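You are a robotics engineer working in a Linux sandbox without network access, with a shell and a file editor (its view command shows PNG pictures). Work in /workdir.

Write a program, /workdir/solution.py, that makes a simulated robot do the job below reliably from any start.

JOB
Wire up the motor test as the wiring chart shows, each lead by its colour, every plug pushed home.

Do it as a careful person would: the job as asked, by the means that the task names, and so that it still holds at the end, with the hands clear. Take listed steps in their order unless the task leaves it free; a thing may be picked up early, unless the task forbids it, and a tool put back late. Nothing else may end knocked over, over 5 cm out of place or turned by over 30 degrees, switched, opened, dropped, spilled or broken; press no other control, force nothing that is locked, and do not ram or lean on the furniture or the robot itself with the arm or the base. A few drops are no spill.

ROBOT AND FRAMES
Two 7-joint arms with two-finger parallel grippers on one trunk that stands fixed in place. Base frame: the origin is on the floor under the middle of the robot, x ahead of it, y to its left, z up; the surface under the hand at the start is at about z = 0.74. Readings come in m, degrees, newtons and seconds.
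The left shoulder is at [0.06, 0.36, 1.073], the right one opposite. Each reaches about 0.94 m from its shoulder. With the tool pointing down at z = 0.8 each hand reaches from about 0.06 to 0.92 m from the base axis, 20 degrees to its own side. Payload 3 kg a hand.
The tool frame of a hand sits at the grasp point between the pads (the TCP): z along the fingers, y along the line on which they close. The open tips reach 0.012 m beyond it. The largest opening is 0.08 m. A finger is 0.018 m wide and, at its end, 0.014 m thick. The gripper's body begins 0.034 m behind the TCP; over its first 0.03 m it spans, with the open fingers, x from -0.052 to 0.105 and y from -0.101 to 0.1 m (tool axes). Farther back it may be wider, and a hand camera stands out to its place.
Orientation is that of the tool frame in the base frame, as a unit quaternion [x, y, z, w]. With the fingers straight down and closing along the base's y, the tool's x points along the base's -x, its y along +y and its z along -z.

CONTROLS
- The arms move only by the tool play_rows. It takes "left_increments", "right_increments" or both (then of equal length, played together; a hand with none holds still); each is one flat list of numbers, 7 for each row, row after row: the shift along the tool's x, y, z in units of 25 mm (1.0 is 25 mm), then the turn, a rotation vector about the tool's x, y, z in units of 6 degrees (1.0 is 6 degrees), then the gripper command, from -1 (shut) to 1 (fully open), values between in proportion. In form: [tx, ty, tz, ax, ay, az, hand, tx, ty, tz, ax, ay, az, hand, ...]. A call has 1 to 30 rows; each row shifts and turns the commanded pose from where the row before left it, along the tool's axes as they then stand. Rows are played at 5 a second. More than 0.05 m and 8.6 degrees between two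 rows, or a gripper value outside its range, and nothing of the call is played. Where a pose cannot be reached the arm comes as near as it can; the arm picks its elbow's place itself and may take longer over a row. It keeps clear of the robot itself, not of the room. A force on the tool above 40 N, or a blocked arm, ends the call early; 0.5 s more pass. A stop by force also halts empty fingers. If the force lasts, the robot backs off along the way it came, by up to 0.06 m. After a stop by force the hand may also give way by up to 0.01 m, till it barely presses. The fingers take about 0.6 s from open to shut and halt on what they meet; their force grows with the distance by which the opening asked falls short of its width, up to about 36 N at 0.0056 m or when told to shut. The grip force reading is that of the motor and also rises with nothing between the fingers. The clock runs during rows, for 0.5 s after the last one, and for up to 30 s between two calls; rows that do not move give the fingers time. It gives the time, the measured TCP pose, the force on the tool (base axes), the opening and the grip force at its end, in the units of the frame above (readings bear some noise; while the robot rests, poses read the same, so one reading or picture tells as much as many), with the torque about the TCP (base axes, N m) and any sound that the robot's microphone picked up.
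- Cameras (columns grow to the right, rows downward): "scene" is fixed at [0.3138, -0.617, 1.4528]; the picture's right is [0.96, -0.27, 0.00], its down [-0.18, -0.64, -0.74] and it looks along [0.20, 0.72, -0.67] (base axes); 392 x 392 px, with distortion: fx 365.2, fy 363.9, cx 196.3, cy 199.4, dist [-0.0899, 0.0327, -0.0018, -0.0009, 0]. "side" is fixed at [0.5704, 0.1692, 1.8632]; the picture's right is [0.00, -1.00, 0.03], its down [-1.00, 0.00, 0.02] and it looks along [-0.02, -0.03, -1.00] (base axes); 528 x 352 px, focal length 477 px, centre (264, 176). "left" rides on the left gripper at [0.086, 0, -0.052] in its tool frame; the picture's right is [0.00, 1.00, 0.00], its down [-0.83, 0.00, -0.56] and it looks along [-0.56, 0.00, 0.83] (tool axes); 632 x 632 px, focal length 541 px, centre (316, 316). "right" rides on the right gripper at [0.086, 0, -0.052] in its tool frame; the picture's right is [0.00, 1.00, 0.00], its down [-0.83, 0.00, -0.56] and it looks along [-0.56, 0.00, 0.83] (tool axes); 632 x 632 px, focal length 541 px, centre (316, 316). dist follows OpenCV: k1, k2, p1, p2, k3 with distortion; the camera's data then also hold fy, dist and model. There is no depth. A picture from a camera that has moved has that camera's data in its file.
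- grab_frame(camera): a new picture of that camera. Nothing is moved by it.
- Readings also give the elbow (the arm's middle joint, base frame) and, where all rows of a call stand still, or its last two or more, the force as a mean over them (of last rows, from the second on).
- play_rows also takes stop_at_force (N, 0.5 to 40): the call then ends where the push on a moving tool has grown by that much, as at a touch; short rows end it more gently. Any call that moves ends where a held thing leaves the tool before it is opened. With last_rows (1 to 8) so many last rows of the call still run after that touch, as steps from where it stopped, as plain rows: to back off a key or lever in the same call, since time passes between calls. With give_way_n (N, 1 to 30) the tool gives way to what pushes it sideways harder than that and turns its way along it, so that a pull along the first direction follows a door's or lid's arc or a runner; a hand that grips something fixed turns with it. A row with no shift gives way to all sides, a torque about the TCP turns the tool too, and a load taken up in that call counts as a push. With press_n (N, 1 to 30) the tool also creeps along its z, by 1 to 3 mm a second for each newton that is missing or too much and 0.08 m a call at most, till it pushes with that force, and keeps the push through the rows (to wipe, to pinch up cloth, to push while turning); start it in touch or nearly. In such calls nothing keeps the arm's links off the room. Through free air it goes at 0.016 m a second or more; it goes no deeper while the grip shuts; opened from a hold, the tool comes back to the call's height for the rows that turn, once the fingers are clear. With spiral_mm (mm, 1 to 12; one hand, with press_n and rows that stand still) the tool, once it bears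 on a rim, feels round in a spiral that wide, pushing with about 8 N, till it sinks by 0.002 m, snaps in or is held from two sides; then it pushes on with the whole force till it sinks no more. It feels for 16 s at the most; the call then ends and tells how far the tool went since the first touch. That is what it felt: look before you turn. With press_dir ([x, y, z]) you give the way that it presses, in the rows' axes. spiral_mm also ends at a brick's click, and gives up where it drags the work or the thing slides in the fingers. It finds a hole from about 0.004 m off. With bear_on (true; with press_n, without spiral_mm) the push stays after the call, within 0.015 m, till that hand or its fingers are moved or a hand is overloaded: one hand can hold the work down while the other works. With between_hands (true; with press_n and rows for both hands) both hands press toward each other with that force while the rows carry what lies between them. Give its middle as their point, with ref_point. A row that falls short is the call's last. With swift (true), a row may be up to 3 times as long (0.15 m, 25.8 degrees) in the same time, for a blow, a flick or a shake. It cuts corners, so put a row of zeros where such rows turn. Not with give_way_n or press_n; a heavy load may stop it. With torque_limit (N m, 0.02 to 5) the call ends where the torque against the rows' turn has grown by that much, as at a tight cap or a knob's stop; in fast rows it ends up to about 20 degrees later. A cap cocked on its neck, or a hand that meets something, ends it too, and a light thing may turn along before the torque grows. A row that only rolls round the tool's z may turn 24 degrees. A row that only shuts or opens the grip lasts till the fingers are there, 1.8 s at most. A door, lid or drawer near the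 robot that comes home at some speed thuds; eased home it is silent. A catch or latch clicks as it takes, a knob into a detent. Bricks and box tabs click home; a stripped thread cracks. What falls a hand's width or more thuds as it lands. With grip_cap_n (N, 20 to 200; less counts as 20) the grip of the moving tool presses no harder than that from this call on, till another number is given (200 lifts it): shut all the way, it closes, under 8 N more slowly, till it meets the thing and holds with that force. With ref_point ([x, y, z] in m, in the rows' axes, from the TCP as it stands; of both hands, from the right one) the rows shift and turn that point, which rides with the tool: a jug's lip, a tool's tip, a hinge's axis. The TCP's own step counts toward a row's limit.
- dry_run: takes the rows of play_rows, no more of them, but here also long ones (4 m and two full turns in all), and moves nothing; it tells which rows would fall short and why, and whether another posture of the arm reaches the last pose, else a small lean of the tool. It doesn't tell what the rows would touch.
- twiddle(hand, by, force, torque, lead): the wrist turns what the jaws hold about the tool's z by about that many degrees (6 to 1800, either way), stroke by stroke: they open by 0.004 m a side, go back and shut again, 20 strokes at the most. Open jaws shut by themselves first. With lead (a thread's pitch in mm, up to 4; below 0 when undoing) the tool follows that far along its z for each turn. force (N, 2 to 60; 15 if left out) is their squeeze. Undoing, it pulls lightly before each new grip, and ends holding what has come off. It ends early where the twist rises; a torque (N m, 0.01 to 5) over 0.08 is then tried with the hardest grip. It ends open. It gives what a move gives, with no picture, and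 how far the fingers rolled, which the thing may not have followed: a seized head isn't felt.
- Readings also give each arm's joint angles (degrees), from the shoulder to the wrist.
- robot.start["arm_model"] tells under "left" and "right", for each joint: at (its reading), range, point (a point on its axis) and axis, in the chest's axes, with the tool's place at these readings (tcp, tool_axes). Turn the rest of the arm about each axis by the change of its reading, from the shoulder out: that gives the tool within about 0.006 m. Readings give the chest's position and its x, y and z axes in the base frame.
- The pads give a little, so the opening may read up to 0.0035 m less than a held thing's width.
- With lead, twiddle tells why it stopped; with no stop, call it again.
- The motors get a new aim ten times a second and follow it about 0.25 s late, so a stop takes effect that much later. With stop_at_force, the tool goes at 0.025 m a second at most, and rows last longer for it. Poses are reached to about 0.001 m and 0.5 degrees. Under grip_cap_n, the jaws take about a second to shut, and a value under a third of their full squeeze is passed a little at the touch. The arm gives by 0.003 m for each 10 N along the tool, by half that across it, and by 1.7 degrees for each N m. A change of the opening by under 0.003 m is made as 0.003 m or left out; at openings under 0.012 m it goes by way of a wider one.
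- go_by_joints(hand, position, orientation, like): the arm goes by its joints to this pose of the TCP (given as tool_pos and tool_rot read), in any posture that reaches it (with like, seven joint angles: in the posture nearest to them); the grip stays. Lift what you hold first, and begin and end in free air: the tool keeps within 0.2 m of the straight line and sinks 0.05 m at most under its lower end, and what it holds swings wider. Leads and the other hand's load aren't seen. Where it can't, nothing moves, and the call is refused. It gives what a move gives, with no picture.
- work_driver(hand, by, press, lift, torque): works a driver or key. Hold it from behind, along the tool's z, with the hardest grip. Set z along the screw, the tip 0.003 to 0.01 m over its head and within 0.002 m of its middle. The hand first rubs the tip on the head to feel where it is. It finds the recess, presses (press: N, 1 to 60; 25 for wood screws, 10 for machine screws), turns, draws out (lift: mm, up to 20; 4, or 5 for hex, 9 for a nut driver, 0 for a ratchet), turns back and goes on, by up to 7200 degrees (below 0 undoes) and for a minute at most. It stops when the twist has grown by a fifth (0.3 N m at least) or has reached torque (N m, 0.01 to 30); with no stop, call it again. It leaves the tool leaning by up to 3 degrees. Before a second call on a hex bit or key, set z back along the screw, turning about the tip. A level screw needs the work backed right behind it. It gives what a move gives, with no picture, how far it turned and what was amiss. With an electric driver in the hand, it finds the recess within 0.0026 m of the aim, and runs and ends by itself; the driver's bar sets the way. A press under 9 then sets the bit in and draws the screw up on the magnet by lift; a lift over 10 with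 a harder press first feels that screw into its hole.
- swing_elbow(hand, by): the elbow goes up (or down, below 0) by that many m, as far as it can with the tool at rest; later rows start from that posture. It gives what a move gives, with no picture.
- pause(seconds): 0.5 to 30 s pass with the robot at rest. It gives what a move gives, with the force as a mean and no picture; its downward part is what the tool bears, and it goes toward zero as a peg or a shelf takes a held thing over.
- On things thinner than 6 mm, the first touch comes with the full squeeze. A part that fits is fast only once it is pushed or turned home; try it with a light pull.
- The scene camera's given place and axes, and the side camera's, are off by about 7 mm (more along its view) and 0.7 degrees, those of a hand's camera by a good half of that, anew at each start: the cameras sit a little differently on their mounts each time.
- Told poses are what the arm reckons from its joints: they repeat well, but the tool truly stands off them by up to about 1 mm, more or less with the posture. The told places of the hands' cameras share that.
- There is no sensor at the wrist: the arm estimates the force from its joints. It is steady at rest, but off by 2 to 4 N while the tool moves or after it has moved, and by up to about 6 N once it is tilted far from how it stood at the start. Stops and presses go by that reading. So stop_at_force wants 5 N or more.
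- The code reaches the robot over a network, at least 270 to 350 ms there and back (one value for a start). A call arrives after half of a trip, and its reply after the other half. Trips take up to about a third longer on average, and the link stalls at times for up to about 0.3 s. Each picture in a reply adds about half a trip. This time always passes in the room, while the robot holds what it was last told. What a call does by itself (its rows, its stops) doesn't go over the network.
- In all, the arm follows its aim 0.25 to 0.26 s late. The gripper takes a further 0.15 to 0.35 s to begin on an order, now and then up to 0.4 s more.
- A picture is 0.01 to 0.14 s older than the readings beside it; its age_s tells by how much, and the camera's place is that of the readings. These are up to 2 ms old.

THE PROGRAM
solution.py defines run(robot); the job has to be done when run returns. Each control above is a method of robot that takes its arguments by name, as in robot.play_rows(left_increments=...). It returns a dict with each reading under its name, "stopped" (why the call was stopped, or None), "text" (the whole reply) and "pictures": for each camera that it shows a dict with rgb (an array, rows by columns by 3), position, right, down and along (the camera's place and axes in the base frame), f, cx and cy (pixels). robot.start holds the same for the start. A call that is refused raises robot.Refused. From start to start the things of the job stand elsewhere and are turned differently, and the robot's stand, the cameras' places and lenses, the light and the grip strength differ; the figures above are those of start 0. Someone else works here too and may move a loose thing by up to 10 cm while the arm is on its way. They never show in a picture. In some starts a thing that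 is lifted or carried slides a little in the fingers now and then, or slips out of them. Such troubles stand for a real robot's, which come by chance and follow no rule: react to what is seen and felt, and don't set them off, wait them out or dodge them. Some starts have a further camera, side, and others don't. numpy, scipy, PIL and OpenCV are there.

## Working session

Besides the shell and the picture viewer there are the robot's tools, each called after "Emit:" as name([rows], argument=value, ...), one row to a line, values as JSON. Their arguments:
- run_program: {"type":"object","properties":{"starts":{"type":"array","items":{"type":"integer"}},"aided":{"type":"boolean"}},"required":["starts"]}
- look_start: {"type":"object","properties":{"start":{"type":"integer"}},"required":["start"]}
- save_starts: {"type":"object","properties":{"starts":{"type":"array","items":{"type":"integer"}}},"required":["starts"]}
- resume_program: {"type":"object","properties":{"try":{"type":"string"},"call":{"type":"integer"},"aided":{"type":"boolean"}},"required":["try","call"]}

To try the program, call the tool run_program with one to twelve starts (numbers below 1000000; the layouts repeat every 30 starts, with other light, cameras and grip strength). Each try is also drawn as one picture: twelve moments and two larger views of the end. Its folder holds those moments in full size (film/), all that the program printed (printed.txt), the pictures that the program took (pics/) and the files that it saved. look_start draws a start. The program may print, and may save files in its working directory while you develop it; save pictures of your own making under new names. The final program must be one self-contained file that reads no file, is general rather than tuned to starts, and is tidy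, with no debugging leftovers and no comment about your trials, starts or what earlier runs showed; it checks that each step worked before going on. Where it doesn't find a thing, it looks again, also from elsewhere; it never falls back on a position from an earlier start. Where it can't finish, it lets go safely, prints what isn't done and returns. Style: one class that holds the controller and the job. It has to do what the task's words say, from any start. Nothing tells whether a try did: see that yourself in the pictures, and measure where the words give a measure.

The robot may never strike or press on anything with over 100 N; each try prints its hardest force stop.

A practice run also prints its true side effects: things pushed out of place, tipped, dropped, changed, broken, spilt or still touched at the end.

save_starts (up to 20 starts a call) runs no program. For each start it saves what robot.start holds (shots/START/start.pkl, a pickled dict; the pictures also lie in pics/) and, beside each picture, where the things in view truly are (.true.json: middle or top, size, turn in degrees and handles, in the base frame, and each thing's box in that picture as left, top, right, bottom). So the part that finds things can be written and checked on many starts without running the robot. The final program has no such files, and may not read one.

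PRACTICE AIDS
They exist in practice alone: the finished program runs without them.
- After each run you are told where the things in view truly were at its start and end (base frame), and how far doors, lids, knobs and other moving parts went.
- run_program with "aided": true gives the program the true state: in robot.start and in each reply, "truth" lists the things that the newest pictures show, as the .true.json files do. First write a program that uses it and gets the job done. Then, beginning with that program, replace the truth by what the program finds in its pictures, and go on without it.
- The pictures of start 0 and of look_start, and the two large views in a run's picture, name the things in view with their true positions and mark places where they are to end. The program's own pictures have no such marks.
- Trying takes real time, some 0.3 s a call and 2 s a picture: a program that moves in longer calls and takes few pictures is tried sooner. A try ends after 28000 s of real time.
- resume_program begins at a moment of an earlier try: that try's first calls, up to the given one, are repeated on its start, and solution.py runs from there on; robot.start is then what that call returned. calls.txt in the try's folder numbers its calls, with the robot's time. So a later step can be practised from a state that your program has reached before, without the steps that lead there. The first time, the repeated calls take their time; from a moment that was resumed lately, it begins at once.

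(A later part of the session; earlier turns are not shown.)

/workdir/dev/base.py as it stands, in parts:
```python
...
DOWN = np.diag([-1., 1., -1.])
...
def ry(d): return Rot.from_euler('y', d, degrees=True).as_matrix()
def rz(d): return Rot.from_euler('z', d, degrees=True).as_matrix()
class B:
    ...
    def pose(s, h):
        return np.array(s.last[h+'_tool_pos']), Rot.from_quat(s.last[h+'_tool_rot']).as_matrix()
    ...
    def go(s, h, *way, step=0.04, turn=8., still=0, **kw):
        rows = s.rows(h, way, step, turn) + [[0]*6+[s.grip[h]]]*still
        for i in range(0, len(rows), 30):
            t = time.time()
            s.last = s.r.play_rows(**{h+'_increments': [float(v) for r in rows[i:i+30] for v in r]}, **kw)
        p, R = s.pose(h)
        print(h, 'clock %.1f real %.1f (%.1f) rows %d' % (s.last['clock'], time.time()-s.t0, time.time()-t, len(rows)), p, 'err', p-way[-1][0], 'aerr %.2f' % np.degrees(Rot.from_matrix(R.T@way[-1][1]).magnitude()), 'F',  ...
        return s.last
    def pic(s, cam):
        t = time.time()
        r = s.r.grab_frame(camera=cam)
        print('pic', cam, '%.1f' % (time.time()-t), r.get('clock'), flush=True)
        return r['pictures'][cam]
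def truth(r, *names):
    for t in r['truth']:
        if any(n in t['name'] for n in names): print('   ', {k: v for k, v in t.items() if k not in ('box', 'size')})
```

View /workdir/v/a.png

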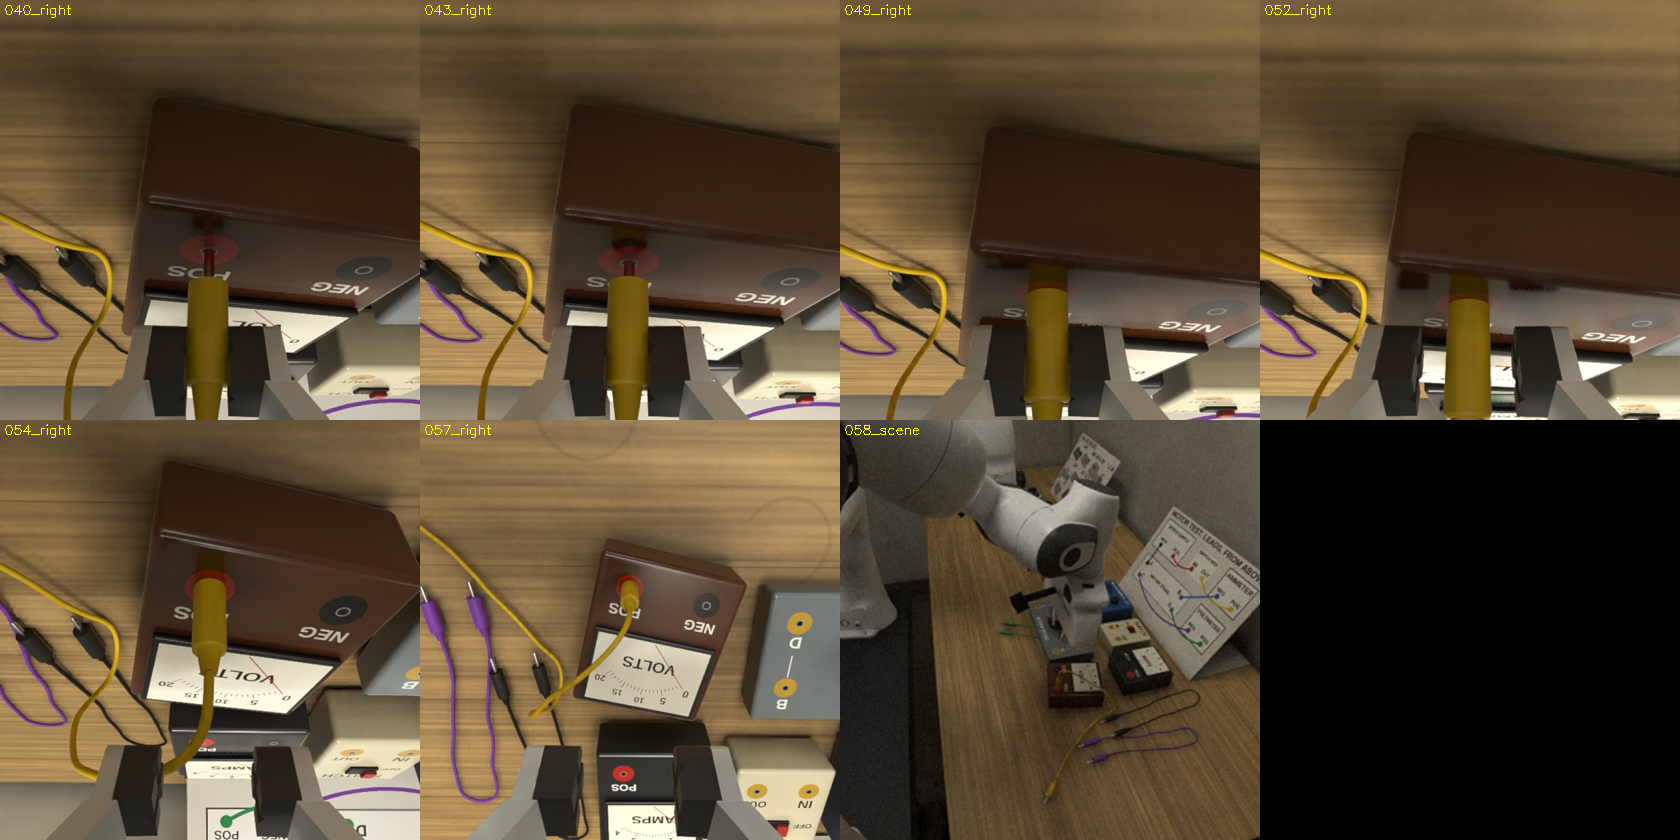

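```bash
cd /workdir; cat > dev/e4.py <<'EOF'
def extra(r): print([l for l in r['text'].split('\n') if not l.startswith(('left_','right_','chest','clock','right joints','left joints'))], [k for k in r if not k.startswith(('left_','right_','chest','clock'))])
def run(robot):
    b = B.__new__(B); b.r=robot; b.t0=time.time(); b.grip={'left':-0.4,'right':-1}
    b.last = robot.pause(seconds=0.5)
    S = np.array([0.5000,-0.0730,0.790])
    R4 = ry(-20)@DOWN
    r = b.go('right', (S+[0,0,0.0227+0.014+0.001], R4), step=0.004, still=1)
    d = list(R4.T@[0,0,-1])
    for n in (10, 15, 20, 25, 30):
        p,R = b.pose('right')
        r = b.go('right', (p, R), still=6, press_n=n, press_dir=d); extra(r)
        if 'snap' in r['text']: break
    b.pic('right')
    r=robot.grab_frame(camera='right'); truth(r,'yellow plug')
    # pull out again
    p,R = b.pose('right')
    for k in range(4):
        p,R = b.pose('right')
        r = b.go('right', (p+[0,0,0.004], R), still=2, step=0.002); extra(r)
    r = b.go('right', (S+[0.002,0.002,0.0227+0.014+0.003], R4), step=0.004, still=1)
    r=robot.grab_frame(camera='right'); truth(r,'yellow plug')
    p,R = b.pose('right')
    r = b.go('right', (p, R), still=2, press_n=28, press_dir=d, spiral_mm=4); extra(r)
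    r=robot.grab_frame(camera='right'); truth(r,'yellow plug')
EOF
cat dev/base.py dev/e4.py > solution.py
```

```text
(no output)
```

Emit:
resume_program(try="runs/005_start0", call=28, aided=true)

```text
start 0: the program ran to its end; ended at 80 s after 15 calls; force stops 0; side effects: mt yellow lead a is still touched; picture: runs/007_start0/film.png
truly, at the start (base frame, m): red lead middle [0.726, 0.484, 0.742]; red plug middle [0.602, 0.433, 0.746], turned -59.0 degrees; red plug middle [0.623, 0.399, 0.746], turned -59.0 degrees; yellow lead middle [0.561, -0.293, 0.742]; yellow plug middle [0.443, -0.228, 0.746], turned -110.0 degrees; yellow plug middle [0.429, -0.266, 0.746], turned -110.0 degrees; blue lead middle [0.673, 0.565, 0.752]; blue plug middle [0.559, 0.538, 0.746], turned -76.0 degrees; blue plug middle [0.569, 0.499, 0.746], turned -76.0 degrees; black lead middle [0.733, -0.154, 0.742]; black plug middle [0.599, -0.154, 0.746], turned -81.0 degrees; black plug middle [0.605, -0.194, 0.746], turned -81.0 degrees; green lead middle [0.551, 0.154, 0.742]; green plug middle [0.44, 0.23, 0.746], turned -116.0 degrees; green plug middle [0.423, 0.193, 0.746], turned -116.0 degrees; purple lead middle [0.667, -0.231, 0.742]
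truly, at the end (base frame, m): red lead middle [0.726, 0.484, 0.742]; red plug middle [0.602, 0.433, 0.746], turned -59.0 degrees; red plug middle [0.623, 0.399, 0.746], turned -59.0 degrees; yellow lead middle [0.54, -0.157, 0.784]; yellow plug middle [0.499, -0.071, 0.801], turned -99.0 degrees; yellow plug middle [0.424, -0.287, 0.746], turned 141.0 degrees; blue lead middle [0.673, 0.565, 0.752]; blue plug middle [0.559, 0.538, 0.746], turned -76.0 degrees; blue plug middle [0.569, 0.499, 0.746], turned -76.0 degrees; black lead middle [0.733, -0.154, 0.742]; black plug middle [0.599, -0.154, 0.746], turned -81.0 degrees; black plug middle [0.605, -0.194, 0.746], turned -81.0 degrees; green lead middle [0.551, 0.154, 0.742]; green plug middle [0.44, 0.23, 0.746], turned -116.0 degrees; green plug middle [0.423, 0.193, 0.746], turned -116.0 degrees; purple lead middle [0.667, -0.231, 0.742]
112 35.6 q [51.7, 23.4, -21.6, 138.5, -41.9, 3.2, 74.2] None []
[] ['stopped', 'text', "right joints allow a turn about the tool's z of", 'truth', 'pictures']
right clock 59.3 real 29.9 (2.4) rows 5 [ 0.4998 -0.0727  0.8168] err [ 0.     0.    -0.004] aerr 0.02 F [-3.7, 2.2, 2.2] T [-0.03, 0.16, 0.01] open 0.0112 35.9 q [51.5, 23.3, -21.4, 138.5, -41.8, 3.3, 74.0] None []
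[] ['stopped', 'text', "right joints allow a turn about the tool's z of", 'truth', 'pictures']
right clock 61.9 real 36.1 (6.2) rows 5 [ 0.501  -0.072   0.8209] err [0.0012 0.0007 0.0001] aerr 0.16 F [1.9, 2.6, -1.1] T [-0.01, 0.07, 0.02] open 0.0112 35.9 q [51.4, 22.6, -21.3, 138.6, -41.6, 3.8, 73.8] None []
[] ['stopped', 'text', "right joints allow a turn about the tool's z of", 'truth', 'pictures']
right clock 63.8 real 40.8 (4.7) rows 5 [ 0.5006 -0.0727  0.8249] err [-0.0004 -0.0007  0.    ] aerr 0.16 F [1.5, 1.5, 0.1] T [-0.06, 0.15, -0.03] open 0.0112 35.6 q [50.9, 21.8, -20.8, 138.9, -41.3, 4.4, 73.2] None []
[] ['stopped', 'text', "right joints allow a turn about the tool's z of", 'truth', 'pictures']
right clock 65.3 real 43.9 (3.1) rows 3 [ 0.502  -0.0712  0.8298] err [ 0.     -0.0002  0.0001] aerr 0.27 F [-0.3, 0.4, 0.1] T [-0.05, 0.15, -0.01] open 0.0112 36.0 q [49.6, 20.9, -19.1, 138.8, -39.9, 5.7, 71.6] None []
    {'name': 'yellow plug', 'centre': [0.502, -0.071, 0.814], 'yaw': -97.0, 'tilt': 2, 'foot_top_z': [0.789, 0.839]}
    {'name': 'yellow plug', 'centre': [0.423, -0.286, 0.746], 'yaw': 141.0, 'tilt': 90, 'foot_top_z': [0.738, 0.754]}
right clock 79.0 real 75.7 (30.1) rows 3 [ 0.4985 -0.0716  0.8161] err [-0.0035 -0.0004 -0.0137] aerr 0.99 F [-3.0, 0.1, 1.4] T [-0.23, 0.26, 0.19] open 0.0112 36.4 q [54.5, 23.9, -24.4, 138.9, -41.9, 1.6, 75.1] stopped in row 3 (right hand): it sank and bears again, or is held from two sides; the commanded pose is now the measured one []
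['the right tool went since the first touch: [-0.0005, -0.0007, -0.0012]', 'stopped in row 3 (right hand): it sank and bears again, or is held from two sides; the commanded pose is now the measured one'] ['stopped', 'text', "right joints allow a turn about the tool's z of", 'the right tool went since the first touch', 'stopped in row 3 (right hand)', 'truth', 'pictures']
    {'name': 'yellow plug', 'centre': [0.499, -0.071, 0.801], 'yaw': -99.0, 'tilt': 3, 'foot_top_z': [0.776, 0.826]}
    {'name': 'yellow plug', 'centre': [0.424, -0.287, 0.746], 'yaw': 141.0, 'tilt': 90, 'foot_top_z': [0.738, 0.754]}
```

```bash
cd /workdir; cat runs/007_start0/printed.txt | sed 's/q \[[^]]*\]//'
```

```text
right clock 47.6 real 6.3 (4.2) rows 5 [ 0.4998 -0.0734  0.8287] err [-0.0002 -0.0004  0.001 ] aerr 0.33 F [-4.1, 0.1, 5.7] T [0.02, 0.38, 0.07] open 0.0112 35.8  None []
right clock 49.8 real 11.7 (5.4) rows 7 [ 0.4994 -0.0729  0.8236] err [-0.0004  0.0005 -0.0051] aerr 0.25 F [-3.6, 1.1, 5.7] T [-0.12, 0.38, 0.01] open 0.0112 36.0  None []
[] ['stopped', 'text', "right joints allow a turn about the tool's z of", 'truth', 'pictures']
right clock 52.1 real 16.8 (5.1) rows 7 [ 0.4998 -0.0728  0.8208] err [ 0.0004  0.0001 -0.0028] aerr 0.36 F [-3.8, -1.7, 15.4] T [-0.2, 0.21, -0.01] open 0.0112 36.4  None []
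[] ['stopped', 'text', "right joints allow a turn about the tool's z of", 'truth', 'pictures']
right clock 54.5 real 21.0 (4.2) rows 7 [ 0.4998 -0.0727  0.8168] err [ 0.      0.0001 -0.004 ] aerr 0.20 F [-4.6, -2.7, 20.8] T [-0.16, 0.16, 0.01] open 0.0112 36.3  None []
['heard: snap'] ['stopped', 'text', "right joints allow a turn about the tool's z of", 'heard', 'truth', 'pictures']
pic right 1.6 None
    {'name': 'yellow plug', 'centre': [0.5, -0.073, 0.801], 'yaw': -97.0, 'tilt': 2, 'foot_top_z': [0.776, 0.826]}
    {'name': 'yellow plug', 'centre': [0.423, -0.286, 0.746], 'yaw': 141.0, 'tilt': 90, 'foot_top_z': [0.738, 0.754]}
right clock 57.4 real 27.5 (2.8) rows 5 [ 0.4998 -0.0727  0.8168] err [ 0.     0.    -0.004] aerr 0.02 F [-5.0, -0.5, 11.9] T [-0.11, 0.2, 0.0] open 0.0112 35.6  None []
[] ['stopped', 'text', "right joints allow a turn about the tool's z of", 'truth', 'pictures']
right clock 59.3 real 29.9 (2.4) rows 5 [ 0.4998 -0.0727  0.8168] err [ 0.     0.    -0.004] aerr 0.02 F [-3.7, 2.2, 2.2] T [-0.03, 0.16, 0.01] open 0.0112 35.9  None []
[] ['stopped', 'text', "right joints allow a turn about the tool's z of", 'truth', 'pictures']
right clock 61.9 real 36.1 (6.2) rows 5 [ 0.501  -0.072   0.8209] err [0.0012 0.0007 0.0001] aerr 0.16 F [1.9, 2.6, -1.1] T [-0.01, 0.07, 0.02] open 0.0112 35.9  None []
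[] ['stopped', 'text', "right joints allow a turn about the tool's z of", 'truth', 'pictures']
right clock 63.8 real 40.8 (4.7) rows 5 [ 0.5006 -0.0727  0.8249] err [-0.0004 -0.0007  0.    ] aerr 0.16 F [1.5, 1.5, 0.1] T [-0.06, 0.15, -0.03] open 0.0112 35.6  None []
[] ['stopped', 'text', "right joints allow a turn about the tool's z of", 'truth', 'pictures']
right clock 65.3 real 43.9 (3.1) rows 3 [ 0.502  -0.0712  0.8298] err [ 0.     -0.0002  0.0001] aerr 0.27 F [-0.3, 0.4, 0.1] T [-0.05, 0.15, -0.01] open 0.0112 36.0  None []
    {'name': 'yellow plug', 'centre': [0.502, -0.071, 0.814], 'yaw': -97.0, 'tilt': 2, 'foot_top_z': [0.789, 0.839]}
    {'name': 'yellow plug', 'centre': [0.423, -0.286, 0.746], 'yaw': 141.0, 'tilt': 90, 'foot_top_z': [0.738, 0.754]}
right clock 79.0 real 75.7 (30.1) rows 3 [ 0.4985 -0.0716  0.8161] err [-0.0035 -0.0004 -0.0137] aerr 0.99 F [-3.0, 0.1, 1.4] T [-0.23, 0.26, 0.19] open 0.0112 36.4  stopped in row 3 (right hand): it sank and bears again, or is held from two sides; the commanded pose is now the measured one []
['the right tool went since the first touch: [-0.0005, -0.0007, -0.0012]', 'stopped in row 3 (right hand): it sank and bears again, or is held from two sides; the commanded pose is now the measured one'] ['stopped', 'text', "right joints allow a turn about the tool's z of", 'the right tool went since the first touch', 'stopped in row 3 (right hand)', 'truth', 'pictures']
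    {'name': 'yellow plug', 'centre': [0.499, -0.071, 0.801], 'yaw': -99.0, 'tilt': 3, 'foot_top_z': [0.776, 0.826]}
    {'name': 'yellow plug', 'centre': [0.424, -0.287, 0.746], 'yaw': 141.0, 'tilt': 90, 'foot_top_z': [0.738, 0.754]}
```

```bash
cd /workdir; cat > dev/e5.py <<'EOF'
def campose(look, dist, yaw, tilt):
    R = rz(yaw)@ry(tilt)@DOWN
    al = R@np.array([-0.5627,0,0.8267])
    return np.array(look)-al*dist-R@np.array([0.0864,0,-0.052]), R
def run(robot):
    b = B(robot); log = []
    def see(h, name, look, dist, yaw, tilt, g=1):
        p, R = campose(look, dist, yaw, tilt)
        b.go(h, (p, R, g), still=1)
        q = b.pic(h); q['name'] = name; q['hand'] = h; q['opening'] = b.last[h+'_opening']; q['tool']=b.pose(h); log.append(q)
    see('right', 'side', [0.57,-0.33,0.745], 0.48, 0, 20)
    see('left', 'side', [0.57,0.42,0.745], 0.48, 0, 20)
    for h, s in (('left',1),('right',-1)):
        see(h, 'top', [0.61,0.08,0.78], 0.5, -20*s, 20)
        see(h, 'a', [0.61,0.08+0.07*s,0.78], 0.36, -65*s, 15, -0.3)
        see(h, 'b', [0.61,0.08-0.05*s,0.78], 0.36, 20*s, 10, -0.3)
        see(h, 'chart', [0.88,0.08,0.88], 0.5, -15*s, -15)
        see(h, 'park', [0.5,0.36*s,0.745], 0.36, 0, 20, -0.3)
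    pickle.dump(log, open('log.pkl','wb'))
EOF
cat dev/base.py dev/e5.py > solution.py
```

```text
(no output)
```

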